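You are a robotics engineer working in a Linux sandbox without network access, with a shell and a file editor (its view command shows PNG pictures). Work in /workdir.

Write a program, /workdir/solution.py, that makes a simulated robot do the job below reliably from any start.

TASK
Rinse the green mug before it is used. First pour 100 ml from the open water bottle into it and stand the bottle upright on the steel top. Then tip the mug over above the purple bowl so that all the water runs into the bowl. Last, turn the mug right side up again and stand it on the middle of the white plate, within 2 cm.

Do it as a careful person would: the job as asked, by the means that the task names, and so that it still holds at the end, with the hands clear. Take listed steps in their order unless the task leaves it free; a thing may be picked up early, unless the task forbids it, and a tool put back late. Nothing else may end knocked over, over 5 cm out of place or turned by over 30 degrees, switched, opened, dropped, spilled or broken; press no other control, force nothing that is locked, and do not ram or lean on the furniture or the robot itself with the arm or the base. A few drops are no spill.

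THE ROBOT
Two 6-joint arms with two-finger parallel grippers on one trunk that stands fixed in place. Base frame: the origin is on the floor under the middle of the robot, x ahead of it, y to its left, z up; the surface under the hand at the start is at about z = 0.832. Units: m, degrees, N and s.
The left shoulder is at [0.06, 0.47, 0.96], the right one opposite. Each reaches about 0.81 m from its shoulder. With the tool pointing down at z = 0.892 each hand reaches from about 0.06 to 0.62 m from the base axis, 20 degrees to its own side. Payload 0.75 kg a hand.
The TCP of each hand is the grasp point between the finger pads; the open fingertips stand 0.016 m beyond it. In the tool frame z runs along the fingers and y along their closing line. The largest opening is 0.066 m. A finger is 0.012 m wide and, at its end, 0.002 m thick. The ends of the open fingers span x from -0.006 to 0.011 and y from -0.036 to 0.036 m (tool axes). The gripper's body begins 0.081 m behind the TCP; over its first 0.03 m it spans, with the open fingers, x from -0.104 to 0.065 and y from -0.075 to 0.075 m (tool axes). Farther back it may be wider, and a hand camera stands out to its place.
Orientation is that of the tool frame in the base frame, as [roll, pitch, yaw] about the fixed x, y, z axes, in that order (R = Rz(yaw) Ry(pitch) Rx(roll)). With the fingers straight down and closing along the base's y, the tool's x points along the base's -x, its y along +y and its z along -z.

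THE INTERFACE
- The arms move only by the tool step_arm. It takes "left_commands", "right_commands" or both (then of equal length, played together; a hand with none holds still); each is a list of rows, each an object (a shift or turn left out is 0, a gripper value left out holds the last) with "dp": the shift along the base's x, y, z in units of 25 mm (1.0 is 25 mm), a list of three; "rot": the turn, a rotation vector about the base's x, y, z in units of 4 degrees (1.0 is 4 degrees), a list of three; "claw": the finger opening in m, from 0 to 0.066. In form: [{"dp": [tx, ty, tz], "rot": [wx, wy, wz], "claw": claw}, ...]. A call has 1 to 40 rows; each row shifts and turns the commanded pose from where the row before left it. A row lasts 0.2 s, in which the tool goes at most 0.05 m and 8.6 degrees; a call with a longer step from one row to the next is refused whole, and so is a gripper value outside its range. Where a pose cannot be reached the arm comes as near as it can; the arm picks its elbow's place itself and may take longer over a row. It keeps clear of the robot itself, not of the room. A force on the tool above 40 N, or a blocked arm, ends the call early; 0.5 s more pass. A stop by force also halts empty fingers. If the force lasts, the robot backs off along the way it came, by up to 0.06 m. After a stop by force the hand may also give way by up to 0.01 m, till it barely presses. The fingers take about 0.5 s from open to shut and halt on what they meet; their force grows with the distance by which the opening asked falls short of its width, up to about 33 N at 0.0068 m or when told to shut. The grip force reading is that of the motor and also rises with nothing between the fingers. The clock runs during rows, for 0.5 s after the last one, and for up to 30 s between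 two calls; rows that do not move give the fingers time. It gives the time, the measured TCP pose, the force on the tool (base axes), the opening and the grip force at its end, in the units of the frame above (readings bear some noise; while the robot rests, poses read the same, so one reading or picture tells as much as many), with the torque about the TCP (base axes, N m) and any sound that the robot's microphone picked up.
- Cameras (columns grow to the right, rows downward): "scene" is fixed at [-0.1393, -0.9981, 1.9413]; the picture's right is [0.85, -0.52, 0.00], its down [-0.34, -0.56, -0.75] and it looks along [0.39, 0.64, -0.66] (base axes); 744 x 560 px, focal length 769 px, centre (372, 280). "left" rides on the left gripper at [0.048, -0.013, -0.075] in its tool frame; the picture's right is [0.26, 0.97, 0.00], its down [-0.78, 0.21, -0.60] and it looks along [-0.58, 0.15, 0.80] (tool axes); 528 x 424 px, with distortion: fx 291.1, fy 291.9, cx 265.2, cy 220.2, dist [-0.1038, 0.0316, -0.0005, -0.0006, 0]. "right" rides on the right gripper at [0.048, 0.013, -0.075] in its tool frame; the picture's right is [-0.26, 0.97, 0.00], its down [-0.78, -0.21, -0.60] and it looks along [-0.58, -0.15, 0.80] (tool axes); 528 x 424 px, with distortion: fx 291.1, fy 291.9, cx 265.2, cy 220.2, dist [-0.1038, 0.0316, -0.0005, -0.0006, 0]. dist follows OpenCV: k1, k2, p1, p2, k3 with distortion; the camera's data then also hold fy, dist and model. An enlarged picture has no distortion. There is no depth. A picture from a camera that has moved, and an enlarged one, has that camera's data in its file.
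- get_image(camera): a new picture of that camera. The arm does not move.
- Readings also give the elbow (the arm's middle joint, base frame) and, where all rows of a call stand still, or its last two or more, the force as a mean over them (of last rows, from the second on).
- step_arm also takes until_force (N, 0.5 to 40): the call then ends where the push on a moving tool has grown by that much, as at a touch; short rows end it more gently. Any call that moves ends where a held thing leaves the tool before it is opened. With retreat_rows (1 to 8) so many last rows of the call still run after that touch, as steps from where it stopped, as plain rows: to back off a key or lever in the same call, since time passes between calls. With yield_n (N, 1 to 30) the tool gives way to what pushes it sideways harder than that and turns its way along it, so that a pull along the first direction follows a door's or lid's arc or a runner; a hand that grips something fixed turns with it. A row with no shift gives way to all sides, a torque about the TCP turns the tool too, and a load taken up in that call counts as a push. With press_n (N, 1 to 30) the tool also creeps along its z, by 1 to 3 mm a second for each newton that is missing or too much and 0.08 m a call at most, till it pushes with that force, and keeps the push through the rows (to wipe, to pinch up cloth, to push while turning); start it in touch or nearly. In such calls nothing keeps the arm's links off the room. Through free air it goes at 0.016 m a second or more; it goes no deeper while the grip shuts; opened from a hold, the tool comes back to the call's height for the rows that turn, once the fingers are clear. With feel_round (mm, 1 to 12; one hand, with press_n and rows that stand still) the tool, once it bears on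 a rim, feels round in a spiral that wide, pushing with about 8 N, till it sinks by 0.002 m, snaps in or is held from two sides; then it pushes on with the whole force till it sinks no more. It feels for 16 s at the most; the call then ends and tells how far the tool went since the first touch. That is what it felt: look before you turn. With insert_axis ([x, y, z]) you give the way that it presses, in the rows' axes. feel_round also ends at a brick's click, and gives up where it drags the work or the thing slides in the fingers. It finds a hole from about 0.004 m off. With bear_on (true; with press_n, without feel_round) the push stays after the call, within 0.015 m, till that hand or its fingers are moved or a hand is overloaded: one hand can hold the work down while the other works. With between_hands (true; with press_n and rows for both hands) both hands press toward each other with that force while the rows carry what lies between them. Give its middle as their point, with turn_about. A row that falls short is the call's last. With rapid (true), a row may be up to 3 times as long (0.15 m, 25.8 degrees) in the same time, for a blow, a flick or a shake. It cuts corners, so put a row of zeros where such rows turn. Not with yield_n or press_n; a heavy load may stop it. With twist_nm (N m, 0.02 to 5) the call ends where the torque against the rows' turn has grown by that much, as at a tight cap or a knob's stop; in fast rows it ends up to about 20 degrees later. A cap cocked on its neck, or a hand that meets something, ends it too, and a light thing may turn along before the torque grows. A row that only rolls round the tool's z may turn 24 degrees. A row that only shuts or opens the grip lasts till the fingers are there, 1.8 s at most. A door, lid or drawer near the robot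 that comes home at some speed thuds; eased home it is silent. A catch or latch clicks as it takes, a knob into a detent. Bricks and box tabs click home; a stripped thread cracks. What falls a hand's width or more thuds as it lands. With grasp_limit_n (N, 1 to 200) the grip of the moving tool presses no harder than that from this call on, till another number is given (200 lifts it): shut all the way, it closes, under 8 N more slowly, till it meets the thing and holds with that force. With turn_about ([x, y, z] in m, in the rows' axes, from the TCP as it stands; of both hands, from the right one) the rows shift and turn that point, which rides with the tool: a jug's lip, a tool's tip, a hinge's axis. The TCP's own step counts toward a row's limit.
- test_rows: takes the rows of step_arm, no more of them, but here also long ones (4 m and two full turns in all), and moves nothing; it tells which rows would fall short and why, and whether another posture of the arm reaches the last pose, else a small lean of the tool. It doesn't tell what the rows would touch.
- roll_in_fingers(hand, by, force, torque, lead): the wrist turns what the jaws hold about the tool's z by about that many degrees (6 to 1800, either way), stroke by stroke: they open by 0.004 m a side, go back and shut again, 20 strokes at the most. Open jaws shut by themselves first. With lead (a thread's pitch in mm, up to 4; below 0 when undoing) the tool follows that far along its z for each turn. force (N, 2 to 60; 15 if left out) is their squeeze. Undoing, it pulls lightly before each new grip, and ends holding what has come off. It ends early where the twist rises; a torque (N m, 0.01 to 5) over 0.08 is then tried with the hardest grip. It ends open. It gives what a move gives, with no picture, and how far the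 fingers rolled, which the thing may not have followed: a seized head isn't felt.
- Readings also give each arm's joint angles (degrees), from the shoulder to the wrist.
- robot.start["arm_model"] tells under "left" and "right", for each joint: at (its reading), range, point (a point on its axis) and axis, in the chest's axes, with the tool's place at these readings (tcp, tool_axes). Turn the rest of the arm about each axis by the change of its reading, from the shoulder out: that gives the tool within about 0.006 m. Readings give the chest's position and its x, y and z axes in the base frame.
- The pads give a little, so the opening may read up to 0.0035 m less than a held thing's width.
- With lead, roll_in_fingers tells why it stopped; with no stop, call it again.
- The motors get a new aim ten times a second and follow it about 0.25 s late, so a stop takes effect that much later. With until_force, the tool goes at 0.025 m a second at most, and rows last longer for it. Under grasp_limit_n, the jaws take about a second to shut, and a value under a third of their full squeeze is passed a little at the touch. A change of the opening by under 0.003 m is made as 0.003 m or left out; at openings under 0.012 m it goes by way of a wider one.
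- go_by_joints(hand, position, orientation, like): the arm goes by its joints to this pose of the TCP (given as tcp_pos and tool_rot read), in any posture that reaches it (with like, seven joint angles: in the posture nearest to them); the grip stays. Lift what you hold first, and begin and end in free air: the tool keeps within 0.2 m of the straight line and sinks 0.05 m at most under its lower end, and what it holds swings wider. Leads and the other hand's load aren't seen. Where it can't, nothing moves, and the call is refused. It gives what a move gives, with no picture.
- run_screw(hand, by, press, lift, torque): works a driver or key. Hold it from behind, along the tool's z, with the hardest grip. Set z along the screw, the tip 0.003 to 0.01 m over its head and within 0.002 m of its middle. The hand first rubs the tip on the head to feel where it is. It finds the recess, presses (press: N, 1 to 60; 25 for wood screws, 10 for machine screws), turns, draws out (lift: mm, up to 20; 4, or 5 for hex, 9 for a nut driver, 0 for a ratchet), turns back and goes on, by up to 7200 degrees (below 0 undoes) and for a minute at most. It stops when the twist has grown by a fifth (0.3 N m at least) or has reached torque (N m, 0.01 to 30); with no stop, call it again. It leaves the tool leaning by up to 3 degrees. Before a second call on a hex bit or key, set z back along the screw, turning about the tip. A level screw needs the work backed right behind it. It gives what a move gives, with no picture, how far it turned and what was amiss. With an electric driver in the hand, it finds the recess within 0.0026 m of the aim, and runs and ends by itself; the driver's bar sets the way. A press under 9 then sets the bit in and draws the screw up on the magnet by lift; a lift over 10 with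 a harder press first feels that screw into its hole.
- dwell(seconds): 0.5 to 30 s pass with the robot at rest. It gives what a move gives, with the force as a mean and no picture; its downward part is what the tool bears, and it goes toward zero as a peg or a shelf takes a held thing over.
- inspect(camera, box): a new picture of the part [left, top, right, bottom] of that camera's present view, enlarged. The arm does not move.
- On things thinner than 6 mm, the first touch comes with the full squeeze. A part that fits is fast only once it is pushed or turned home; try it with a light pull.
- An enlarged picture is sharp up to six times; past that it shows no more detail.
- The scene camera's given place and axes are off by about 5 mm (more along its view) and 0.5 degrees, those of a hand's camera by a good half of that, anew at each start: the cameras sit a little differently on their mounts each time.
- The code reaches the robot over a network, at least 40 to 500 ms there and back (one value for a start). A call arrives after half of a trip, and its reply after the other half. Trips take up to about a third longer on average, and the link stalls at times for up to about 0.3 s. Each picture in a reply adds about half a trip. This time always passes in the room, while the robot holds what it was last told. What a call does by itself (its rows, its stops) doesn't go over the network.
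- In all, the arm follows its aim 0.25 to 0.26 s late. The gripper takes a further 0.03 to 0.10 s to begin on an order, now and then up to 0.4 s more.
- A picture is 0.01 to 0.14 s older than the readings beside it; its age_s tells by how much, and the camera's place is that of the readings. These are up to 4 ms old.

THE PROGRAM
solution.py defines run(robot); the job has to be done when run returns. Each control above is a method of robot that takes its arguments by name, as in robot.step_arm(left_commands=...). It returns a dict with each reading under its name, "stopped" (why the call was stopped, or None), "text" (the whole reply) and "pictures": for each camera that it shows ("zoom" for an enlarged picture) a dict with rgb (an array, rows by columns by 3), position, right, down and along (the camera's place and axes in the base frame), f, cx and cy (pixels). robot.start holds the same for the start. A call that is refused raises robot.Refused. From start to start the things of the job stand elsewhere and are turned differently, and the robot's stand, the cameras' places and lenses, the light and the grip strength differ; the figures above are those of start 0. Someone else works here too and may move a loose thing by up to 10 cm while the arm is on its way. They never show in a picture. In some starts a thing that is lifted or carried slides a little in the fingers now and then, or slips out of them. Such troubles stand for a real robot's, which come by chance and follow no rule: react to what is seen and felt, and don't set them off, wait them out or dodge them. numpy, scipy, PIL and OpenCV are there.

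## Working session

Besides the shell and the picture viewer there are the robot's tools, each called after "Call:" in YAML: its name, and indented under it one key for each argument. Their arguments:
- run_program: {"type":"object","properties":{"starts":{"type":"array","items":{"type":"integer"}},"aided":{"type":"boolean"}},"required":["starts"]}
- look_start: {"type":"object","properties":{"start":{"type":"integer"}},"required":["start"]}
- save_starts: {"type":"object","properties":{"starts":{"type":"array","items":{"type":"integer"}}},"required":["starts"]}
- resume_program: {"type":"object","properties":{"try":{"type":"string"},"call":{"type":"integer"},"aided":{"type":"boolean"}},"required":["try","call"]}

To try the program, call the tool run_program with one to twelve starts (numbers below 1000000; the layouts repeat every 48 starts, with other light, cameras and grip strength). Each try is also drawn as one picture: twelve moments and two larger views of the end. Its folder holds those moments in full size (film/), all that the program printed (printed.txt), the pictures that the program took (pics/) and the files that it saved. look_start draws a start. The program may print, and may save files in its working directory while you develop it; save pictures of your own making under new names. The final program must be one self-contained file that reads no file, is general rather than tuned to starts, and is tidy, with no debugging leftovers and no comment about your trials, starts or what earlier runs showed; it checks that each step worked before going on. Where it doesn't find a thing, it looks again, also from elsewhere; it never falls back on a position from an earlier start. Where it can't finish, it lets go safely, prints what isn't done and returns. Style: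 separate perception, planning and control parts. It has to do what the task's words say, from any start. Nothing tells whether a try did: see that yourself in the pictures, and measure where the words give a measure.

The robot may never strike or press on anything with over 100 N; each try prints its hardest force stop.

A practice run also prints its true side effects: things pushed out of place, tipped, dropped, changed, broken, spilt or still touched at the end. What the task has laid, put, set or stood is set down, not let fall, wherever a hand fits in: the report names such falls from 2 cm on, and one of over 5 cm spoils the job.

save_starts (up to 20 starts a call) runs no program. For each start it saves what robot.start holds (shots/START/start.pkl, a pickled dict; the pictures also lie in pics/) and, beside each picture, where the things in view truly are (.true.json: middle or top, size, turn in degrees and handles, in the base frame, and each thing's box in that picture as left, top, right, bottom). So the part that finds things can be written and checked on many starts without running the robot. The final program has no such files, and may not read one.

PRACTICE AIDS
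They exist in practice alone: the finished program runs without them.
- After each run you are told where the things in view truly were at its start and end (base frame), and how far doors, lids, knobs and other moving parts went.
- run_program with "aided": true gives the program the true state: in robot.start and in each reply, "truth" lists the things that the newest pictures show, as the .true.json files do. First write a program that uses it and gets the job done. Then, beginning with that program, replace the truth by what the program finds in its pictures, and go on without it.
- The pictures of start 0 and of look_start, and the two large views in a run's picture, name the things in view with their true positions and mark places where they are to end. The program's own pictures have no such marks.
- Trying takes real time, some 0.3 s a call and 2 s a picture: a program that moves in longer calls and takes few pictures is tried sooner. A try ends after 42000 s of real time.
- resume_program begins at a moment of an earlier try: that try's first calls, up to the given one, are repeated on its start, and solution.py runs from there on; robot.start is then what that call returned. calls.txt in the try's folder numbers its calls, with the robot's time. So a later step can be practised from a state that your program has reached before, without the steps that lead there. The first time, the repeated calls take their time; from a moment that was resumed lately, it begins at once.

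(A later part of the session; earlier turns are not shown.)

```bash
cd /workdir; cat src/h_arm.py src/f_kin.py
```

```text
# ======================================================================================
# Control: arms and cameras
# ======================================================================================

class Blocked(Trouble):
    """A move was stopped by a force or a lost hold."""


class Lost(Trouble):
    """A thing is not, or no longer, where it was expected."""


class Arm:
    """One arm. Its joints are soft and stick, so commands are made to lead the wanted pose."""
    MOST_LEAD = np.array([2.0, 3.8, 2.5, 3.0, 3.0, 3.0])           # degrees, joint by joint
    OPEN, SHUT = 0.066, 0.0015

    def __init__(self, robot, side):
        self.robot, self.side, self.linkage = robot, side, Linkage(side)
        self.lost_load = False
        self.read(robot.start)
        self.command, self.lead, self.direction = self.pose, np.zeros(6), np.zeros(6)
        self.home = self.joints - [25.0 * (side == "right"), 0.0, 0.0, 0.0, 0.0, 0.0]      # the right makes room
        self.camera = Camera(robot, self)

    def read(self, reply):
        reading = {key[len(self.side) + 1:]: value for key, value in reply.items() if key.startswith(self.side)}
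        self.pose = Pose(Rotation.from_euler("xyz", reading["tool_rot"], degrees=True).as_matrix(), reading["tcp_pos"])
        self.width, self.force = reading["width"], np.array(reading["ft_force"])
        self.torque = np.array(reading["ft_torque"])  #DBG
        self.joints = self.nearest_posture(self.pose, np.delete(reading["joint angles"], 2))
        self.time = reply["time_s"]
        self.stopped = reply.get("stopped") or ("a row fell short" if "out of reach" in reply.get("text", "") else None)
        self.lost_load |= "left the tool" in (self.stopped or "")

    def nearest_posture(self, tool, near):
        options = [near + wrap(q - near) for q in self.linkage.postures(tool)]
        return next((q for q in options if np.abs(q - near).max() < 8.0), near)

    def balls(self):
        return self.linkage.balls(self.joints)

    def stiction(self, q):
        """Degrees that each joint trails its command by, in the direction it last moved."""
        return np.array([0.15, 2.3 * max(self.linkage.lever(q), 0.25), 0.4, 0.2, 0.2, 0.2]) * self.direction

    def note_stop(self):
        """After a stop the robot's command is the measured pose, and the shoulder sags against its friction."""
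        self.command, self.lead, self.direction = self.pose, np.zeros(6), np.eye(6)[1]

    def rest(self, seconds):
        self.read(self.robot.dwell(seconds=seconds))

    def send(self, commands):
        """Play commanded tool poses, one to a row."""
        for first in range(0, len(commands), 40):
            batch = commands[first:first + 40]
            rows = [{"dp": ((b.p - a.p) / 0.025).tolist(), "rot": (to_rotvec(b.R @ a.R.T) / 4.0).tolist()}
                    for a, b in zip([self.command] + batch, batch)]
            self.read(self.robot.step_arm(**{self.side + "_commands": rows}))
            if np.linalg.norm(self.force) > 27: print("    force", self.side, self.force, self.joints.round(), round(self.linkage.span_at(self.joints), 3), self.direction[1:3], self.time)  #DBG
            if self.stopped:
                self.note_stop()
                return
            self.command = batch[-1]
        self.lead = self.nearest_posture(self.command, self.joints + self.lead) - self.joints
        if abs(self.lead[2]) > self.MOST_LEAD[2] or self.command.gap(self.pose)[0] > 0.07:
            print("@@ anchored", self.side, self.lead.round(1), self.command.gap(self.pose))  #DBG
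            self.command, self.lead = self.pose, np.zeros(6)       # no sag is that large: the reckoning was off

    def leading(self, path):
        """Commanded tool poses that take the joints through these postures. In an outstretched arm,
        whichever of shoulder and elbow rests is eased towards the way of the other."""
        commands, before = [self.command], self.joints
        sag = np.clip(self.lead, -self.MOST_LEAD, self.MOST_LEAD) - self.stiction(before)
        for q in joint_line(self.joints, *in_stairs(self.linkage, self.joints, path), step=10.0):
            moving = np.abs(q - before) > 0.06
            self.direction, before = np.where(moving, np.sign(q - before), self.direction), np.where(moving, q, before)
            if moving[1] != moving[2] and self.linkage.span_at(q) > self.linkage.outstretched:
                self.direction[1:3] = self.direction[1 if moving[1] else 2] * np.where(moving[1:3], 1.0, 0.7)
            commands.append(self.linkage.tool(q + sag + self.stiction(q)))
        return glide(*commands, step=0.045, turn=8.0)

    def trace(self, path):
        """Go through these closely spaced postures. An outstretched arm goes on after a stop if nothing
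        presses on it from aside: along its length, the joints' friction alone can read as a large force."""
        for _ in range(4):
            self.send(self.leading(path))
            if not self.stopped:
                return
            print("@@ stop", self.side, self.stopped[:30], self.force, self.joints.round(), round(self.linkage.span_at(self.joints), 3), self.time)  #DBG
            if self.lost_load or self.linkage.span_at(self.joints) < 0.55 or np.linalg.norm(self.cross_force()) > 20.0:
                break
            remoteness = np.abs(np.array(path) - self.joints).sum(axis=1)
            path = path[np.flatnonzero(remoteness < remoteness.min() + 3.0)[-1]:]
        raise Blocked(f"the {self.side} arm was stopped: {self.stopped}")

    def cross_force(self):
        """The force on the tool without its part along the line from the shoulder."""
        along = unit(self.linkage.chain(self.joints)[1] - self.linkage.shoulder)
        return self.force - (self.force @ along) * along

    def follow(self, tools):
        """Lead the tool through these closely spaced poses."""
        path = self.linkage.track(self.joints, tools)
        if path is None:
            raise Trouble(f"the {self.side} arm cannot follow its path")
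        self.trace(path)

    def move(self, *tools, step=0.02, turn=6.0):
        self.follow(glide(self.pose, *tools, step=step, turn=turn))

    def retreat(self, tools):
        """Go through these poses for as far as the joints allow."""
        path = glide(self.pose, *tools, step=0.012)
        while path and self.linkage.track(self.joints, path) is None:
            path.pop()
        if path:
            self.follow(path)

    def settle(self, tool, within=0.002, tries=4):
        """Work off what the joints' friction has left of the way to this pose."""
        for _ in range(tries):
            distance, angle = self.pose.gap(tool)
            if distance < within and angle < 1.5:
                break
            self.move(tool, step=0.01)
        print("    settled", self.side, np.round((self.pose.p - tool.p) * 1e3, 1), round(self.pose.gap(tool)[1], 1), _, "lead", self.lead.round(1))  #DBG

    def swing(self, route):
        """Go by the joints through these postures; a leg that is refused is gone in halves."""
        for goal in route:
            tool, start = self.linkage.tool(goal), self.joints
            try:
                self.read(self.robot.go_by_joints(hand=self.side, position=tool.p.tolist(),
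                                                  orientation=euler_of(tool.R), like=np.insert(goal, 2, 0.0).tolist()))
            except self.robot.Refused as refusal:
                print("    refused", refusal)  #DBG
                if np.abs(goal - start).max() < 15.0:
                    raise Trouble(f"the {self.side} arm cannot swing there: {refusal}") from refusal
                self.swing([(start + goal) / 2, goal])
                continue
            self.direction = np.sign(np.round(goal - start))
            self.command, self.lead = tool, goal - self.joints
            if self.stopped:
                self.note_stop()
                raise Blocked(f"the {self.side} arm was stopped: {self.stopped}")

    def grip(self, width, force=200.0, rows=1):
        """Bring the fingers to this opening, in so many steps."""
        widths = np.clip(np.linspace(self.width, width, rows + 1)[1:], 0.0, self.OPEN)
        steps = [{"claw": step} for step in widths.tolist()]
        self.read(self.robot.step_arm(**{self.side + "_commands": steps + [{}, {}]}, grasp_limit_n=force))
        self.lost_load = False

    def lower_to_touch(self, goal):
        """Lower the tool by the shoulder until it is held up, which should be at about this pose.
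        Tells whether it was. The force is compared with that on the first, free part of the way."""
        top, free = self.pose.p[2], []
        trace = []  #DBG
        for _ in range(35):
            wrist = self.linkage.chain(self.joints)[1]
            level = Pose(goal.R, wrist + self.linkage.HAND * goal.axis)
            self.move(self.linkage.hoisted(level, self.pose.p[2] - level.p[2] - (0.004 if free else 0.007)), step=0.005)
            height, force = self.pose.p[2] - goal.p[2], self.cross_force()[2]
            trace.append("%.0f/%.1f(%.0f)" % (height * 1e3, force, np.linalg.norm(self.force)))  #DBG
            if force > (np.median(free) + np.interp(height, [0.0, 0.025], [3.0, 6.0]) if free else 11.0):
                print("    touch", self.side, round((top - goal.p[2]) * 1e3), *trace, "end", ((self.pose.p - goal.p) * 1e3).round(1))  #DBG
                return True
            if height < -0.045:
                break
            if self.pose.p[2] < top - 0.007:
                free.append(force)
        print("    touch none", *trace)  #DBG
        return False


class Camera:
    """The scene camera, or the camera on an arm's hand."""

    def __init__(self, robot, arm=None):
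        self.robot, self.arm, self.name = robot, arm, arm.side if arm else "scene"
        self.first = View(robot.start["pictures"][self.name], arm.pose.inverse() if arm else Pose())
        self.mount_error = mount_error(self.first, arm.width) if arm else None
        self.blinds = []                         # hulls, in the tool frame, of what else blocks its sight

    def view(self, picture):
        if self.arm is None:
            return View(picture)
        tool, hulls = self.arm.pose, finger_hulls(self.arm.width) + self.blinds
        return View(picture, Pose(p=tool.R @ self.mount_error), [tool(hull) for hull in hulls])

    def look(self):
        return self.view(self.robot.get_image(camera=self.name)["pictures"][self.name])

    def look_in_hand(self):
        """A picture with the camera's place given in the tool frame."""
        picture = self.robot.get_image(camera=self.name)["pictures"][self.name]
        return View(picture, Pose(p=self.mount_error) @ self.arm.pose.inverse())

    def look_closely(self, centre, radius):
        """An enlarged picture of the ball with this centre and radius."""
        local = self.arm.pose.inverse()(centre) if self.arm else centre
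        size = self.first.size
        half = np.clip(radius * self.first.pixels_per_metre(local), size[1] / 12, size[1] / 2) * size / size[1]
        middle = np.clip(self.first.project(local), half, size - half)
        box = np.concatenate([middle - half, middle + half]).round().astype(int).tolist()
        return self.view(self.robot.inspect(camera=self.name, box=box)["pictures"]["zoom"])

    def sight(self, shape, places, R=np.eye(3)):
        """The thing's pose as this camera sees it among these places, or None.

        The scene camera is too far off to tell heights; it takes that of the places."""
        leeway = (0.02, 4.0 if self.arm else shape.lean)
        view = self.look()
        guesses = [(refine(view, shape, guess, *leeway).support * (shape.radius > 0.03) - 0.1 * min(rank, 2), guess)
                   for rank, guess in enumerate(candidates(view, shape, places, R))]
        for merit, guess in sorted(guesses, key=lambda pair: -pair[0])[:3]:
            close = self.look_closely(guess(0.9 * shape.height * UP), shape.view_radius)
            fit = (refine_in_depth if self.arm else refine)(close, shape, guess, *leeway)
            print("  sight", self.name, shape.name, [g is guess for _, g in guesses].index(True), round(guess.score, 2), round(merit, 2), "fit", fit.value.p, round(fit.value.tilt, 1), round(fit.support, 2), (fit.spread[:3].max() * 1e3).round(1))  #DBG
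            draw(close, shape.edges(close, fit.value), shape.name)  #DBG
            if fit.support > shape.least_support:
                return fit.value if self.arm else at_height(close, shape, fit.value, guess.p[2])
        return None

    def sight_near(self, shape, pose, reach):
        """Look for a thing around this pose; a hand's camera may also see it too high or too low."""
        spread = np.array([reach, reach, 0.03 if self.arm else 0.0])
        return self.sight(shape, pose.p + lattice(-spread, spread, shape.grid), pose.R)

    def looking_past(self, blinds):
        camera = copy(self)
        camera.blinds = blinds
        return camera


# ======================================================================================
# Planning: kinematics and clearance
# ======================================================================================

FINGERTIP = np.array([0.004, 0.0, 0.015])        # midway between the fingers' ends, in the tool frame


class Trouble(Exception):
    """A step did not work out."""


class Linkage:
    """Kinematics and rough body of one arm."""
    UPPER_ARM, FOREARM, HAND, ELBOW_OFFSET = 0.3059, 0.300, 0.1997, 11.31
    LOW = np.array([-175.0, -104.0, 2.0, -175.0, -105.0, -175.0])
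    HIGH = np.array([175.0, 70.0, 178.0, 175.0, 126.0, 175.0])

    def __init__(self, side):
        self.sign = 1.0 if side == "right" else -1.0
        self.shoulder = np.array([0.06, -0.47 * self.sign, 0.96])
        self.camera = np.array([0.048, 0.013 * self.sign, -0.075])
        self.longest_lever = 0.58 if side == "right" else 0.69     # at which the shoulder raises bottle or mug
        self.spare_reach = 0.025 if side == "right" else 0.014
        self.outstretched = 0.56 if side == "right" else 0.51      # span at which friction nears a force stop
        self.hand_balls = np.array(                                # x, y, z, radius in the tool frame
            [[0.003, side * 0.034, 0.008, 0.008] for side in (-1, 1)]
            + [[0.004, side * 0.040, -0.018, 0.013] for side in (-1, 1)]
            + [[0.000, side * 0.045, -0.055, 0.021] for side in (-1, 1)]
            + [[0.000, y, -0.100, 0.022] for y in (-0.056, -0.02, 0.02, 0.056)]
            + [[0.047, 0.013 * self.sign, -0.090, 0.022], [-0.082, 0.0, -0.112, 0.031], [-0.045, 0.0, -0.12, 0.02],
               [0.0, 0.0, -0.135, 0.036], [0.0, 0.0, -0.17, 0.036]])

    def chain(self, q):
        """Elbow, wrist and tool pose at these joint angles."""
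        base = rot_z(self.sign * q[0])
        elbow = self.shoulder + base @ rot_y(q[1] + self.ELBOW_OFFSET)[:, 2] * self.UPPER_ARM
        forearm = base @ rot_y(q[1] + q[2])
        wrist = elbow + forearm[:, 2] * self.FOREARM
        R = forearm @ rot_z(self.sign * q[3]) @ rot_y(q[4]) @ rot_z(self.sign * q[5])
        return elbow, wrist, Pose(R, wrist + self.HAND * R[:, 2])

    def tool(self, q):
        return self.chain(q)[2]

    def span(self, tool):
        """Distance from shoulder to wrist at this tool pose."""
        return np.linalg.norm(tool.p - self.HAND * tool.axis - self.shoulder)

    def hoisted(self, tool, rise):
        """The tool pose raised by the shoulder alone, with its orientation kept."""
        reach = tool.p - self.HAND * tool.axis - self.shoulder
        height = reach[2] + rise
        outward = np.sqrt(max(reach @ reach - height ** 2, 0.01))
        return tool.shifted(outward * heading(azimuth_of(reach)) + height * UP - reach)

    def postures(self, tool):
        """The two joint vectors that give this tool pose, whatever their limits; none if too far."""
        reach = tool.p - self.HAND * tool.axis - self.shoulder
        span, a, b = np.linalg.norm(reach), self.UPPER_ARM, self.FOREARM
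        if not 0.05 < span < a + b - 1e-4:
            return []
        azimuth = azimuth_of(reach)
        lean = np.degrees(np.arccos(reach[2] / span) - np.arccos((a * a + span * span - b * b) / (2 * a * span)))
        bend = 180.0 - np.degrees(np.arccos((a * a + b * b - span * span) / (2 * a * b)))
        M = (rot_z(azimuth) @ rot_y(lean + bend)).T @ tool.R
        return [np.array([self.sign * azimuth, lean - self.ELBOW_OFFSET, bend + self.ELBOW_OFFSET,
                          self.sign * azimuth_of(flip * M[:, 2]), flip * np.degrees(np.arccos(np.clip(M[2, 2], -1, 1))),
                          self.sign * azimuth_of(flip * M[2, :] * [-1, 1, 0])]) for flip in (1, -1)]

    def span_at(self, q):
        return (self.UPPER_ARM + self.FOREARM) * np.cos(np.radians(q[2] - self.ELBOW_OFFSET) / 2)

    def slack(self, q):
        """Degrees left to the nearest joint limit; an ample spare reach counts as ten."""
        reach = (0.603 - self.span_at(q)) / self.spare_reach * 10.0
        return min(np.min(q - self.LOW), np.min(self.HIGH - q), reach, 160.0 - q[2])

    def lever(self, q):
        """How far from the shoulder the weight of arm and load acts."""
        _, wrist, tool = self.chain(q)
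        return level_distance(self.shoulder, wrist + 0.35 * (tool.p - wrist))

    def track(self, start, tools):
        """Joint vectors that follow these tool poses from `start` on, or None where they can't."""
        path = [start]
        for tool in tools:
            options = [path[-1] + wrap(q - path[-1]) for q in self.postures(tool)]
            q = min(options, key=lambda q: np.abs(q - path[-1]).sum(), default=None)
            if q is None or self.slack(q) < min(0.0, self.slack(start)) - 0.5 or np.abs(q - path[-1]).max() > 40.0:
                return None
            path.append(q)
        return path[1:]

    def balls(self, q):
        """The arm as balls: rows of x, y, z, radius."""
        elbow, wrist, tool = self.chain(q)
        links = np.concatenate([np.linspace(self.shoulder, elbow, 5)[2:], np.linspace(elbow, wrist, 7)[1:]])
        return np.concatenate([np.column_stack([links, np.full(len(links), 0.04)]), placed(self.hand_balls, tool)])


def placed(balls, pose):
    return np.column_stack([pose(balls[:, :3]), balls[:, 3]])


def lathe(profile):
    """Balls that line a round thing, from rows of (radius, height)."""
    points = np.concatenate([circle(radius - 0.006, height, np.arange(0.0, 360.0, 45.0)) for radius, height in profile])
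    return np.column_stack([points, np.full(len(points), 0.007)])


BODIES = {Mug: lathe([(0.037, 0.007), (0.038, 0.05), (0.039, 0.088)]),
          Bottle: lathe([(0.032, 0.007), (0.032, 0.07), (0.032, 0.135), (0.023, 0.16), (0.015, 0.185), (0.015, 0.206)])}

POSTS = {Mug: [(0.0, 0.0, 0.039, 0.095), (0.06, 0.0, 0.018, 0.085)],      # upright cylinders: x, y, radius, height
         Bottle: [(0.0, 0.0, 0.032, 0.16), (0.0, 0.0, 0.02, 0.213)],
         Plate: [(x, y, 0.015, 0.025) for x, y, _ in circle(0.12, 0.0, np.arange(0.0, 360.0, 15.0))],
         Bowl: [(0.0, 0.0, 0.1, 0.04),
                *((x, y, 0.016, 0.095) for x, y, _ in circle(0.11, 0.0, np.arange(0.0, 360.0, 12.0)))],
         Lid: [(0.0, 0.0, 0.016, 0.013)]}


class Room:
    """What a moving arm has to keep clear of."""
    WALL_X = 0.89
    TAP = np.array([0.76, -0.72, 0.16, 1.19])                      # x, y, radius, z of its top

    def __init__(self, things, other_arm=None):
        self.things, self.other_arm = things, other_arm
        self.posts = np.array([self.TAP] + [[*pose([x, y, 0.0])[:2], radius, pose.p[2] + height]
                                            for shape, pose in things.items() for x, y, radius, height in POSTS[shape]])

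    @property
    def front_x(self):
        """From here on the top is surely flat: far enough from the robot, or behind where things stand."""
        return min([0.28] + [pose.p[0] - min(shape.radius, 0.11) + 0.03 for shape, pose in self.things.items()])

    def having(self, shape, pose):
        return Room({**self.things, shape: pose}, self.other_arm)

    def shifted(self, shift):
        return Room({shape: pose.shifted(shift) for shape, pose in self.things.items()}, self.other_arm)

    def without(self, *shapes):
        return Room({shape: pose for shape, pose in self.things.items() if shape not in shapes}, self.other_arm)

    def vacancy(self, place):
        """Level distance from this place to the nearest thing's outline."""
        return min(level_distance(place, pose.p) - shape.radius for shape, pose in self.things.items())

    def clearance(self, balls, with_top=True, with_wall=True):
        points, radii = balls[:, :3], balls[:, 3]
        aside = np.linalg.norm(points[:, None, :2] - self.posts[:, :2], axis=2) - self.posts[:, 2]
        above = points[:, None, 2] - self.posts[:, 3]
        outside = np.hypot(np.maximum(aside, 0), np.maximum(above, 0)) + np.minimum(np.maximum(aside, above), 0)
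        gaps = [outside.min(axis=1)]
        if with_wall:
            gaps.append(self.WALL_X - points[:, 0])
        if with_top:
            gaps.append(points[:, 2] - TOP_Z)
        if self.other_arm is not None:
            apart = np.linalg.norm(points[:, None] - self.other_arm[:, :3], axis=2) - self.other_arm[:, 3]
            gaps.append(apart.min(axis=1) - 0.02)
        return float(np.min(np.array(gaps) - radii))


def glide(*poses, step=0.02, turn=6.0):
    """Closely spaced poses along straight lines through these; the first is left out."""
    path = []
    for a, b in zip(poses, poses[1:]):
        distance, angle = a.gap(b)
        count = int(np.ceil(max(distance / step, angle / turn, 1e-6)))
        path += [a.toward(b, k / count) for k in range(1, count + 1)]
    return path


def joint_line(*postures, step=6.0):
    path = []
    for a, b in zip(postures, postures[1:]):
        path += list(np.linspace(a, b, int(np.max(np.abs(b - a) / step)) + 2)[1:])
    return path


def in_stairs(linkage, start, path):
    """The path with shoulder and elbow taking turns wherever they would work against each other in
    an outstretched arm, as their friction would add up to a force stop. The raising joint goes first,
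    and the other one always goes along a little."""
    stairs, climbing = [start], False
    for before, q in zip([start, *path], [*path, None]):
        opposed = (q is not None and np.prod((q - before)[1:3]) < 0.0
                   and max(linkage.span_at(q), linkage.span_at(before)) > linkage.outstretched)
        if climbing and (not opposed or abs(before[2] - stairs[-1][2]) > 7.0):
            corner = (stairs[-1] + before) / 2
            rise = np.abs(before - stairs[-1])[1:3] / 2
            rise += rise[::-1] * [0.1, 0.5]
            corner += [0.0, -rise[0], -rise[1], 0.0, rise.sum() * np.cos(np.radians(corner[3])), 0.0]
            stairs += joint_line(stairs[-1], corner, before, step=np.array([2.0, 2.0, 3.0, 6.0, 6.0, 7.0]))
        climbing = opposed
        if q is not None and not opposed:
            stairs.append(q)
    return stairs[1:]


def free_route(linkage, room, start, goal, margin=0.04):
    """Postures between which an empty arm swings from `start` to `goal`, or None."""
    def raised(q, by):
        return q - [0.0, by, 0.3 * by, 0.0, 0.0, 0.0]

    gaps = [room.clearance(linkage.balls(q)) for q in (start, goal)]
    needed = min(margin, min(gaps) - 0.005)
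    detours = [[raised(start, by), raised(goal, by), goal] for by in (12.0, 25.0, 40.0)]
    corners = [[raised(np.where(first, goal, start), by), goal] for by in (0.0, 15.0, 30.0)       # some joints go first
               for first in ([0, 1, 1, 1, 1, 1], [0, 0, 0, 1, 1, 1], [1, 1, 1, 0, 0, 0], [1, 0, 0, 0, 0, 0])]
    for route in [[goal], *detours, *corners] if gaps[0] > 0.015 else [*detours, [goal], *corners]:
        if all(linkage.slack(q) > -0.5 + min(0.0, linkage.slack(start)) and room.clearance(linkage.balls(q)) > needed
               for q in joint_line(start, *route)):
            return route
    return None


def pointing(azimuth, pitch, camera_above):
    """Tool orientation with the fingers towards `azimuth`, `pitch` below level, closing level."""
    return rot_z(azimuth) @ rot_y(90.0 + pitch) @ rot_z(180.0 if camera_above else 0.0)


def gazing(linkage, target, azimuth, elevation, distance, above_fingers=0.0):
    """Tool pose whose camera sees `target` between the fingertips, or some degrees above them."""
    R = pointing(azimuth, elevation - 26.0 + above_fingers, camera_above=True)
    sight = R @ rot_y(above_fingers) @ unit(FINGERTIP - linkage.camera)
    return Pose(R, target - distance * sight - R @ linkage.camera)
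```

```bash
cd /workdir; cat src/i_work.py src/j_hands.py
```

```text
# ======================================================================================
# Control: the workplace
# ======================================================================================

class Workplace:
    """The arms, the scene camera, and where the things were last seen."""
    AREA = ([0.17, -0.58, TOP_Z], [0.88, 0.55, TOP_Z])
    LOOKOUTS = {Mug: (("left", 0.34, 0.27), ("left", 0.40, 0.05), ("left", 0.55, 0.25), ("right", 0.50, -0.10)),
                Plate: (("right", 0.42, -0.03), ("left", 0.42, 0.05)),
                Bowl: (("left", 0.62, 0.22), ("left", 0.60, 0.05), ("right", 0.62, -0.05)),
                Bottle: (("right", 0.36, -0.30), ("right", 0.40, -0.15), ("right", 0.40, -0.42))}

    def __init__(self, robot):
        self.left, self.right = Arm(robot, "left"), Arm(robot, "right")
        self.scene = Camera(robot)
        self.things = {}
        self.plate_watched = False               # whether the right hand's camera is set on the plate

    def room(self, arm):
        return Room(dict(self.things), (self.right if arm is self.left else self.left).balls())

    def go_to(self, arm, posture):
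        route = free_route(arm.linkage, self.room(arm), arm.joints, posture)
        if route is None:
            raise Trouble(f"the {arm.side} arm has no free way")
        if arm is self.right:
            self.plate_watched = False
        arm.swing(route)

    def go_home(self, arm):
        if np.abs(arm.joints - arm.home).max() > 3.0:
            self.go_to(arm, arm.home)

    def survey(self, needed):
        """Find the things that are still needed; the others only have to be kept clear of."""
        for shape in (Bottle, Mug, Plate, Bowl):
            if shape in needed:
                self.find(shape)
            else:
                self.refresh(shape)
        self.find_lid()
        mug = self.things[Mug]
        on_plate = level_distance(mug.p, self.things[Plate].p) < 0.1
        self.things[Mug] = standing(mug.p, mug.yaw, TOP_Z + on_plate * Plate.well_height)
        self.go_home(self.right)

    def find(self, shape):
        """Search with the scene camera, then with the hands' cameras from high above."""
        places = lattice(*self.AREA, shape.grid)
        pose = self.scene.sight(shape, places)
        for side, x, y in self.LOOKOUTS[shape]:
            if pose is None:
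                pose = self.look_out(getattr(self, side), shape, np.array([x, y, TOP_Z]), places)
        if pose is None:
            raise Trouble(f"the {shape.name} was not found")
        self.things[shape] = standing(pose.p)

    def look_out(self, arm, shape, target, places):
        try:
            self.go_to(arm, first_good(lookout_options(arm.linkage, self.room(arm), target), "look around"))
        except Trouble:
            return None
        pose = arm.camera.sight(shape, np.concatenate([places + rise * UP for rise in (-0.018, 0.0, 0.018)]))
        pose = levelled(pose, arm.pose.p) if pose else self.scene.sight(shape, places)
        self.go_home(arm)
        return pose

    def find_lid(self):
        """The bottle's lid only has to be kept clear of; it may be missing or hidden."""
        view, places = self.scene.look(), lattice(*self.AREA, Lid.grid)
        ring = view.project(self.things[Bottle](Bottle.ring))
        found = candidates(view, Lid, places[np.linalg.norm(view.project(places) - ring, axis=1) > 22.0], least=0.55)
        if found:
            self.things[Lid] = found[0]

    def refresh(self, *shapes):
        """Note where these things are now, as far as the scene camera sees them. Tells whether it saw all."""
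        sightings = {shape: self.scene.sight_near(shape, self.things[shape], 0.13) for shape in shapes}
        for shape, seen in sightings.items():
            if seen:
                self.things[shape] = standing(seen.p, self.things[shape].yaw, self.things[shape].p[2])
        return all(sightings.values())

    def watch_plate(self):
        """Bring the right hand's camera to where it sees the plate and what is held over it."""
        try:
            options = witness_options(self.right.linkage, self.room(self.right), self.things[Plate](0.065 * UP))
            self.go_to(self.right, first_good(options, "look at the plate"))
            self.plate_watched = True
        except Trouble as trouble:
            print(f"The right hand cannot help: {trouble}")

    def cameras_on_plate(self):
        for _ in range(2):
            if self.plate_watched:
                yield self.right.camera
            yield self.scene
            self.watch_plate()

    def mug_from_plate(self, mug):
        """Where the mug, which is at about this pose, lies from the middle of the plate's foot.

        One camera has to see both, so that its errors cancel."""
        for camera in self.cameras_on_plate():
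            plate = camera.sight_near(Plate, self.things[Plate], 0.15)
            seen = plate and camera.sight_near(MugBody, Pose(plate.R @ mug.R, mug.p), 0.08)
            if plate and camera is self.scene:
                plate = self.things[Plate] = standing(plate.p)
            if seen:
                return plate.inverse()(seen.p)
        raise Lost("the mug and the plate do not show together")


# ======================================================================================
# Control: handling the mug and the bottle
# ======================================================================================

class Hand:
    """An arm that takes one thing, carries it and sets it down."""
    shape = HELD_WIDTHS = None
    SQUEEZES = (200.0, 200.0)                    # limit of the grip at first, and after several slips
    HOVER = 0.04                                 # height from which a load is felt down
    MOST_SLIDE = 0.02                            # of the load's foot, before it is gripped anew

    def __init__(self, work, arm):
        self.work, self.arm, self.camera, self.linkage = work, arm, arm.camera, arm.linkage
        self.in_hand = None                      # pose of the held thing in the tool frame
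        self.as_gripped = None                   # the same when it was gripped
        self.way_out = []                        # tool poses that lead from here to free air
        self.slips = 0

    def room(self):
        return self.work.room(self.arm)

    def close_in(self, seen, approach, tolerances):
        """Go through the tool poses `approach(seen)`, looking and aiming anew at all but the last."""
        for stage, tolerance in enumerate(tolerances):
            for attempt in range(4):
                if stage or attempt:
                    tools = approach(seen)
                    self.way_out = tools[max(stage - 1, 0)::-1]
                    self.arm.move(tools[stage], step=0.012)
                    self.arm.settle(tools[stage], within=0.6 * tolerance)
                now = self.sight(seen, stage)
                if now is None or now.gap(seen)[0] > (0.03 if stage else 0.06):
                    raise Lost(f"the {self.shape.name} is not where it was")
                seen = now
                print("  stage", stage, "off", (approach(seen)[stage].p - self.arm.pose.p) * 1e3, round(self.arm.pose.gap(approach(seen)[stage])[1], 1))  #DBG
                if self.arm.pose.gap(approach(seen)[stage])[0] < tolerance:
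                    break
        tools = approach(seen)
        self.way_out = tools[-2::-1]
        self.arm.move(tools[-1], step=0.008)
        self.arm.settle(tools[-1], within=0.003, tries=2)
        return seen

    def grip(self, in_hand):
        self.arm.grip(0.0, float(np.interp(self.slips, [0, 3], self.SQUEEZES)))
        print("  gripped", self.arm.width)  #DBG
        self.in_hand = self.as_gripped = in_hand
        track(self, "grip")  #DBG
        self.check_hold()

    def holds(self):
        return self.in_hand and not self.arm.lost_load and self.HELD_WIDTHS[0] < self.arm.width < self.HELD_WIDTHS[1]

    def check_hold(self):
        if not self.holds():
            raise Lost(f"the {self.shape.name} is not in the fingers")

    def measure_hold(self):
        """See how the load sits in the fingers now. Gives how far it has slid since the last look."""
        self.check_hold()
        before, self.in_hand = self.in_hand, self.seen_hold() or self.in_hand
        return self.slide_since(before)

    def slide_since(self, in_hand):
        return self.in_hand.gap(in_hand)[0]

    def check_seat(self, most_slide):
        print("    slide", self.shape.name, round(self.slide_since(self.as_gripped) * 1e3, 1))  #DBG
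        if self.slide_since(self.as_gripped) > most_slide:
            self.slips += 1
            raise Lost(f"the {self.shape.name} has slid too far in the fingers")

    def carry(self, *tools, **pace):
        self.arm.move(*tools, **pace)
        track(self, "carry")  #DBG
        self.check_hold()

    def hovering(self, pose):
        return self.linkage.hoisted(self.tool_for(pose), self.HOVER)

    def lower(self, pose):
        """Bring the load down onto its support, which it should meet at this pose."""
        self.arm.settle(self.hovering(pose), within=0.003, tries=2)
        track(self, "hover")  #DBG
        if not self.arm.lower_to_touch(self.tool_for(pose)):
            raise Trouble(f"the {self.shape.name} met no support")
        track(self, "down")  #DBG

    def let_go(self):
        """Open the fingers and take them out into free air. Fingers that have shut on nothing
        leave first: they may both be inside the mug, and would grip it by opening."""
        way = self.way_off(self.arm.pose @ self.in_hand) if self.in_hand else self.way_out
        empty = self.arm.width < Arm.SHUT
        if not empty:
            self.arm.grip(Arm.OPEN, rows=8 if self.arm.width < 0.02 else 1)
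        self.in_hand, self.way_out = None, []
        self.arm.retreat(way)
        if empty:
            self.arm.grip(Arm.OPEN)


class MugHand(Hand):
    shape, HELD_WIDTHS = Mug, (Arm.SHUT, 0.02)

    def __init__(self, work, arm):
        super().__init__(work, arm)
        self.error = np.zeros(3)                 # of the arm's readings, as last found at the mug
        self.drift = None                        # how the mug has shifted on being let go on the plate
        self.placings = 0                        # how often it has been stood on the plate's middle
        self.first_look = None                   # how the mug showed on gripping
        self.tipping = None                      # the plan by which the mug is being turned over

    def room_as_read(self):
        """The room with the things where the arm's readings have them."""
        return self.room().shifted(self.error)

    def way_off(self, mug):
        return way_off_mug(self.linkage, levelled(mug, mug.p), self.in_hand)

    def tool_for(self, mug):
        return holding(self.linkage, mug, self.in_hand.inverse())

    def sight(self, expected, stage):
        return self.camera.sight_near(Mug, expected, 0.035 if stage else 0.07)

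    def find_handle(self):
        """Look down on the mug to learn how it is turned."""
        mug = self.work.things[Mug]
        self.work.go_to(self.arm, first_good(overhead_options(self.linkage, self.room()), "look at the mug"))
        body = self.sight(mug, 0)
        seen = body and handle_yaw(self.camera.look_closely(body(0.08 * UP), 0.085), body)
        if seen is None:
            raise Lost("the mug or its handle does not show")
        self.work.things[Mug] = standing(mug.p, seen.yaw, mug.p[2])

    def take(self, posture, grasp):
        """Centre the open fingers over the mug's wall, lower them on either side of it and grip."""
        mug = self.work.things[Mug]
        self.work.go_to(self.arm, posture)
        seen = self.close_in(mug, lambda pose: mug_approach(self.linkage, pose, grasp), (0.06, 0.004))
        self.error = np.clip(seen.p - mug.p, -0.03, 0.03)
        self.arm.grip(0.02, rows=4)
        self.grip(grasp.inverse())
        self.first_look = gripped_mug(self.camera.look_in_hand(), self.in_hand)
        print("@@ took", round(azimuth_of(grasp.p)), round(wrap(grasp.yaw - azimuth_of(grasp.p))), self.arm.width, (self.error * 1e3).round(), "lean", round(180 - self.arm.pose.tilt))  #DBG

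    def seen_hold(self):
        slide = mug_slide(self.camera.look_in_hand(), self.first_look)
        return slide and slide @ self.as_gripped

    def carry_to(self, goal, most_slide=Hand.MOST_SLIDE):
        """Carry the mug low over the top to above this pose, seeing at each step how it is held."""
        mug = self.arm.pose @ self.in_hand
        for pose in low_way(self.linkage, self.room_as_read(), mug, goal, self.in_hand.inverse()):
            self.carry(self.tool_for(pose), step=0.0115, turn=7.5)
            self.measure_hold()
            self.check_seat(most_slide)

    def set_down(self, goal):
        self.lower(goal)
        self.work.things[Mug] = goal.shifted(-self.error)
        self.let_go()

    def put_back(self):
        """Stand the mug at the nearest flat place."""
        self.turn_back()
        self.work.refresh(Plate, Bowl)
        self.measure_hold()
        mug = self.arm.pose @ self.in_hand
        goal = Pose(rot_z(mug.yaw), flat_place(self.room_as_read(), mug.p))
        self.carry_to(goal, most_slide=np.inf)
        self.set_down(goal)

    def relocate(self):
        """Take the mug from above and stand it where it can be filled and taken up again."""
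        things = self.work.things
        options = filling_options(self.linkage, self.work.right.linkage, self.room())
        goal = first_good(options, "place the mug for filling")
        print("@@ relocate", goal.p)  #DBG
        on_plate, plate = goal.p[2] > TOP_Z, things[Plate]
        self.take(*first_good(mug_move_options(self.linkage, self.room(), things[Mug], goal), "move the mug"))
        self.work.refresh(Plate, Bowl)
        crowded = not on_plate and self.room().without(Mug).vacancy(goal.p) < 0.065
        if crowded or level_distance(things[Plate].p, plate.p) > 0.02:
            raise Lost("the place for filling has changed")
        if on_plate:
            self.work.watch_plate()
        self.carry_to(goal.shifted(self.error))
        if on_plate:
            self.lower_onto_plate(goal.shifted(-plate.p))
        else:
            self.set_down(goal.shifted(self.error))
        print("@@ stood", brief(truth_of(self.arm.robot, camera="left").get("mug")), round(goal.yaw))  #DBG

    def turn_through(self, postures, pace):
        """Go through these postures, the mug's tilt changing by `pace` at each step."""
        self.arm.trace(joint_line(self.arm.joints, *postures, step=np.array([2.0, 1.5, 3.0, 6.0, pace, 7.0])))

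    def turn_back(self):
        """Turn the hand upright, and bring the mug down beside the bowl."""
        if self.tipping:
            nearest = np.argmin(np.abs(TIP_TILTS - (180.0 - self.arm.pose.tilt)))
            self.turn_through(self.tipping.back[nearest::-1], 5.1)
            beside, self.tipping = self.tipping.beside, None
            if self.holds():
                self.carry(self.tool_for(beside), step=0.015)

    def tipping_plan(self):
        return plan_tipping(self.linkage, self.room_as_read(), self.in_hand.inverse())

    def bring_beside_bowl(self):
        """Carry the mug until the bowl is seen to stand beside it."""
        things = self.work.things
        for _ in range(3):
            before = things[Bowl]
            self.carry_to(self.tipping_plan().beside)
            if not self.work.refresh(Bowl):
                self.overlook_bowl()
            if level_distance(things[Bowl].p, before.p) < 0.03:
                return
        raise Lost("the bowl does not stay where it was")

    def overlook_bowl(self):
        """Raise the mug until the hand's camera sees past it, and note where the bowl is."""
        self.tipping = self.tipping_plan()
        self.turn_through(self.tipping.back[:3], 3.4)
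        self.carry(self.linkage.hoisted(self.arm.pose, 0.08), step=0.015)
        camera = self.camera.looking_past([self.in_hand(hull) for hull in MUG_HULLS])
        seen = camera.sight_near(Bowl, self.room_as_read().things[Bowl], 0.13)
        print("@@ overlook", seen and (seen.p - self.error - self.work.things[Bowl].p, seen.tilt))  #DBG
        if seen and seen.tilt < 10.0:
            self.work.things[Bowl] = standing(seen.p - self.error)
        self.turn_back()

    def empty(self):
        """Take the mug and hold it over the bowl, mouth down, until it has drained."""
        arm, things = self.arm, self.work.things
        self.work.refresh(Mug, Plate, Bowl)
        options = rinse_options(self.linkage, self.room(), things[Mug])
        self.take(*first_good(options, "take the mug", ample=0.5, least=0.05))
        self.bring_beside_bowl()
        bowl, tipping = things[Bowl], self.tipping_plan()
        if tipping.off > MOST_OFF:
            raise Trouble("the bowl is out of reach")
        self.tipping = tipping
        self.turn_through(tipping.forth[:BRIMMING], 3.4)
        print("@@ brim", round(tipping.off, 3), (arm.joints - tipping.forth[BRIMMING - 1]).round(1), tip_error(self, bowl.shifted(self.error)))  #DBG
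        self.work.refresh(Bowl)
        if level_distance(things[Bowl].p, bowl.p) > 0.04:
            raise Lost("the bowl was moved")
        if self.measure_hold() > 0.005:
            self.tipping = self.tipping_plan()
        self.turn_through(self.tipping.forth[BRIMMING - 1:], 1.5)
        arm.rest(1.5)
        print("@@ tipped", (arm.joints - self.tipping.forth[-1]).round(1), tip_error(self, bowl.shifted(self.error)))  #DBG
        self.measure_hold()
        if (arm.pose @ self.in_hand).tilt < 120.0:
            raise Trouble("the mug did not turn far enough")

    def stand_on_plate(self):
        """Turn the mug upright, stand it on the plate's middle, let go and see where it stands."""
        things = self.work.things
        self.turn_back()
        if self.in_hand is None:
            self.take(*first_good(mug_take_options(self.linkage, self.room(), things[Mug]), "take the mug", least=0.05))
        self.work.refresh(Plate)
        self.work.watch_plate()
        self.measure_hold()
        well = things[Plate](Plate.well_height * UP) + self.error
        options = set_down_options(self.linkage, self.room_as_read(), self.arm.joints, self.in_hand.inverse(), well)
        goal = first_good(options, "set the mug down", ample=0.8, least=-1.0)
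        self.carry_to(goal)
        yaw, drift = goal.yaw, self.drift
        if drift is None:                        # a leaning mug slides a little towards the shoulder as it is let go
            drift = -0.0004 * (self.arm.pose @ self.in_hand).tilt * heading(bearing(self.linkage, well))
        spot = standing(-Mug.middle * heading(yaw) - drift, yaw, Plate.well_height)
        self.lower_onto_plate(spot)
        axis = self.work.mug_from_plate(things[Mug])
        self.drift = (drift + np.clip(axis - spot.p, -0.012, 0.012)) / 2
        miss = max(np.hypot(*point[:2]) for point in (axis, axis + 2 * Mug.middle * heading(yaw)))
        print("@@ off", round(miss * 1e3, 1), "drift rad/tan", ((axis - spot.p) @ rot_z(bearing(self.linkage, things[Mug].p)) * 1e3).round(1), "axis", (axis * 1e3).round(), round(yaw))  #DBG
        self.placings += 1
        if miss > np.interp(self.placings, [1, 4], [0.015, 0.018]):
            raise Trouble(f"the mug stands {miss * 1000:.0f} mm off the plate's middle")

    def lower_onto_plate(self, spot):
        """Aim and lower the mug until it is seen to stand at this pose from the plate's foot, and let go."""
        arm, things, touching = self.arm, self.work.things, False
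        for attempt in range(8):
            self.measure_hold()
            mug = arm.pose @ self.in_hand
            guess = mug.shifted(-self.error)
            seen = self.work.mug_from_plate(guess.shifted(touching * (TOP_Z + spot.p[2] - guess.p[2]) * UP))
            goal, miss = spot.shifted(mug.p - seen), seen - spot.p - Mug.foot_radius * np.radians(mug.tilt) * UP
            print("  over plate", (miss * 1e3).round(1))  #DBG
            if touching and np.hypot(*miss[:2]) < 0.004 + 0.0006 * attempt and miss[2] < 0.014:
                break
            hover = self.hovering(goal)
            self.carry(self.linkage.hoisted(arm.pose, max(hover.p[2] - arm.pose.p[2], 0.0)), hover, step=0.012)
            arm.settle(hover, tries=3)
            touching = np.hypot(*miss[:2]) < 0.022
            if touching:
                self.lower(goal)
        else:
            raise Trouble("the mug does not come to its place on the plate")
        things[Mug] = spot.shifted(things[Plate].p)
        self.let_go()


class BottleHand(Hand):
    shape, HELD_WIDTHS, SQUEEZES = Bottle, (0.05, 0.0645), (11.0, 14.0)       # its thin wall takes no hard grip

    def __init__(self, work, arm):
        super().__init__(work, arm)
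        self.taken_from = None                   # the bottle's pose when it was gripped
        self.label = None                        # how the label showed on gripping
        self.trail = []                          # poses through which the bottle was carried since

    def way_off(self, bottle):
        return way_off_bottle(bottle, self.in_hand)

    def tool_for(self, bottle):
        return bottle @ self.in_hand.inverse()

    def sight(self, expected, stage):
        view = self.camera.look_closely(expected(Bottle.ring), 0.04 if stage else 0.085)
        return bottle_from_aside(view, expected, 0.03 if stage else 0.07)

    def take(self):
        """Centre the open fingers over the neck, slide them down the shoulder, grip and lift."""
        options = within_swing(self.linkage, self.room(), self.arm.joints, bottle_options(self.linkage, self.room()))
        posture, azimuth = first_good(options, "take the bottle")
        self.work.go_to(self.arm, posture)
        approach = partial(bottle_approach, azimuth=azimuth)
        seen = self.close_in(self.work.things[Bottle], approach, (0.06, 0.012, 0.0025))
        self.taken_from = standing(seen.p, azimuth, seen.p[2])
        self.grip(self.arm.pose.inverse() @ self.taken_from)
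        self.label, self.trail = self.label_now(), []
        self.carry(self.arm.pose.shifted(BOTTLE_LIFT * UP), step=0.008)
        self.measure_hold()
        self.check_seat(self.MOST_SLIDE)

    def carry(self, *tools, **pace):
        self.trail += [tool @ self.in_hand for tool in tools]
        super().carry(*tools, **pace)

    def put_back(self):
        """Retrace the trail and stand the bottle where it was taken, or beside what has been moved there."""
        self.work.refresh(Plate, Bowl)
        known = self.work.things[Bottle]
        shift = vacant_shift(self.room().without(Bottle), known.p, Bottle.radius)
        remoteness = [np.dot(pose.gap(self.arm.pose @ self.in_hand), [1.0, 0.002]) for pose in self.trail]
        for leg in self.trail[int(np.argmin(remoteness)):0:-1], [self.trail[0].shifted(shift)]:
            self.measure_hold()
            if leg:
                self.arm.move(*map(self.tool_for, leg))
        self.measure_hold()
        self.lower(self.taken_from.shifted(shift))
        self.work.things[Bottle], self.taken_from = known.shifted(shift), self.taken_from.shifted(shift)
        self.trail = []
        self.let_go()

    def label_now(self):
        return label_pattern(self.camera.look(), self.arm.pose @ self.as_gripped)

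    def seen_hold(self):
        drop = label_drop(self.label, self.label_now())
        return None if drop is None else self.as_gripped @ Pose(p=-drop * UP)

    def stand(self):
        """Stand the bottle on the top and see that it is upright. One that fell there is taken again."""
        if self.trail:
            if self.in_hand is None:
                self.take()
            self.put_back()
            if self.sight(Pose(p=self.taken_from.p), 0) is None:
                raise Lost("the bottle does not show upright")
        self.work.go_home(self.arm)
```

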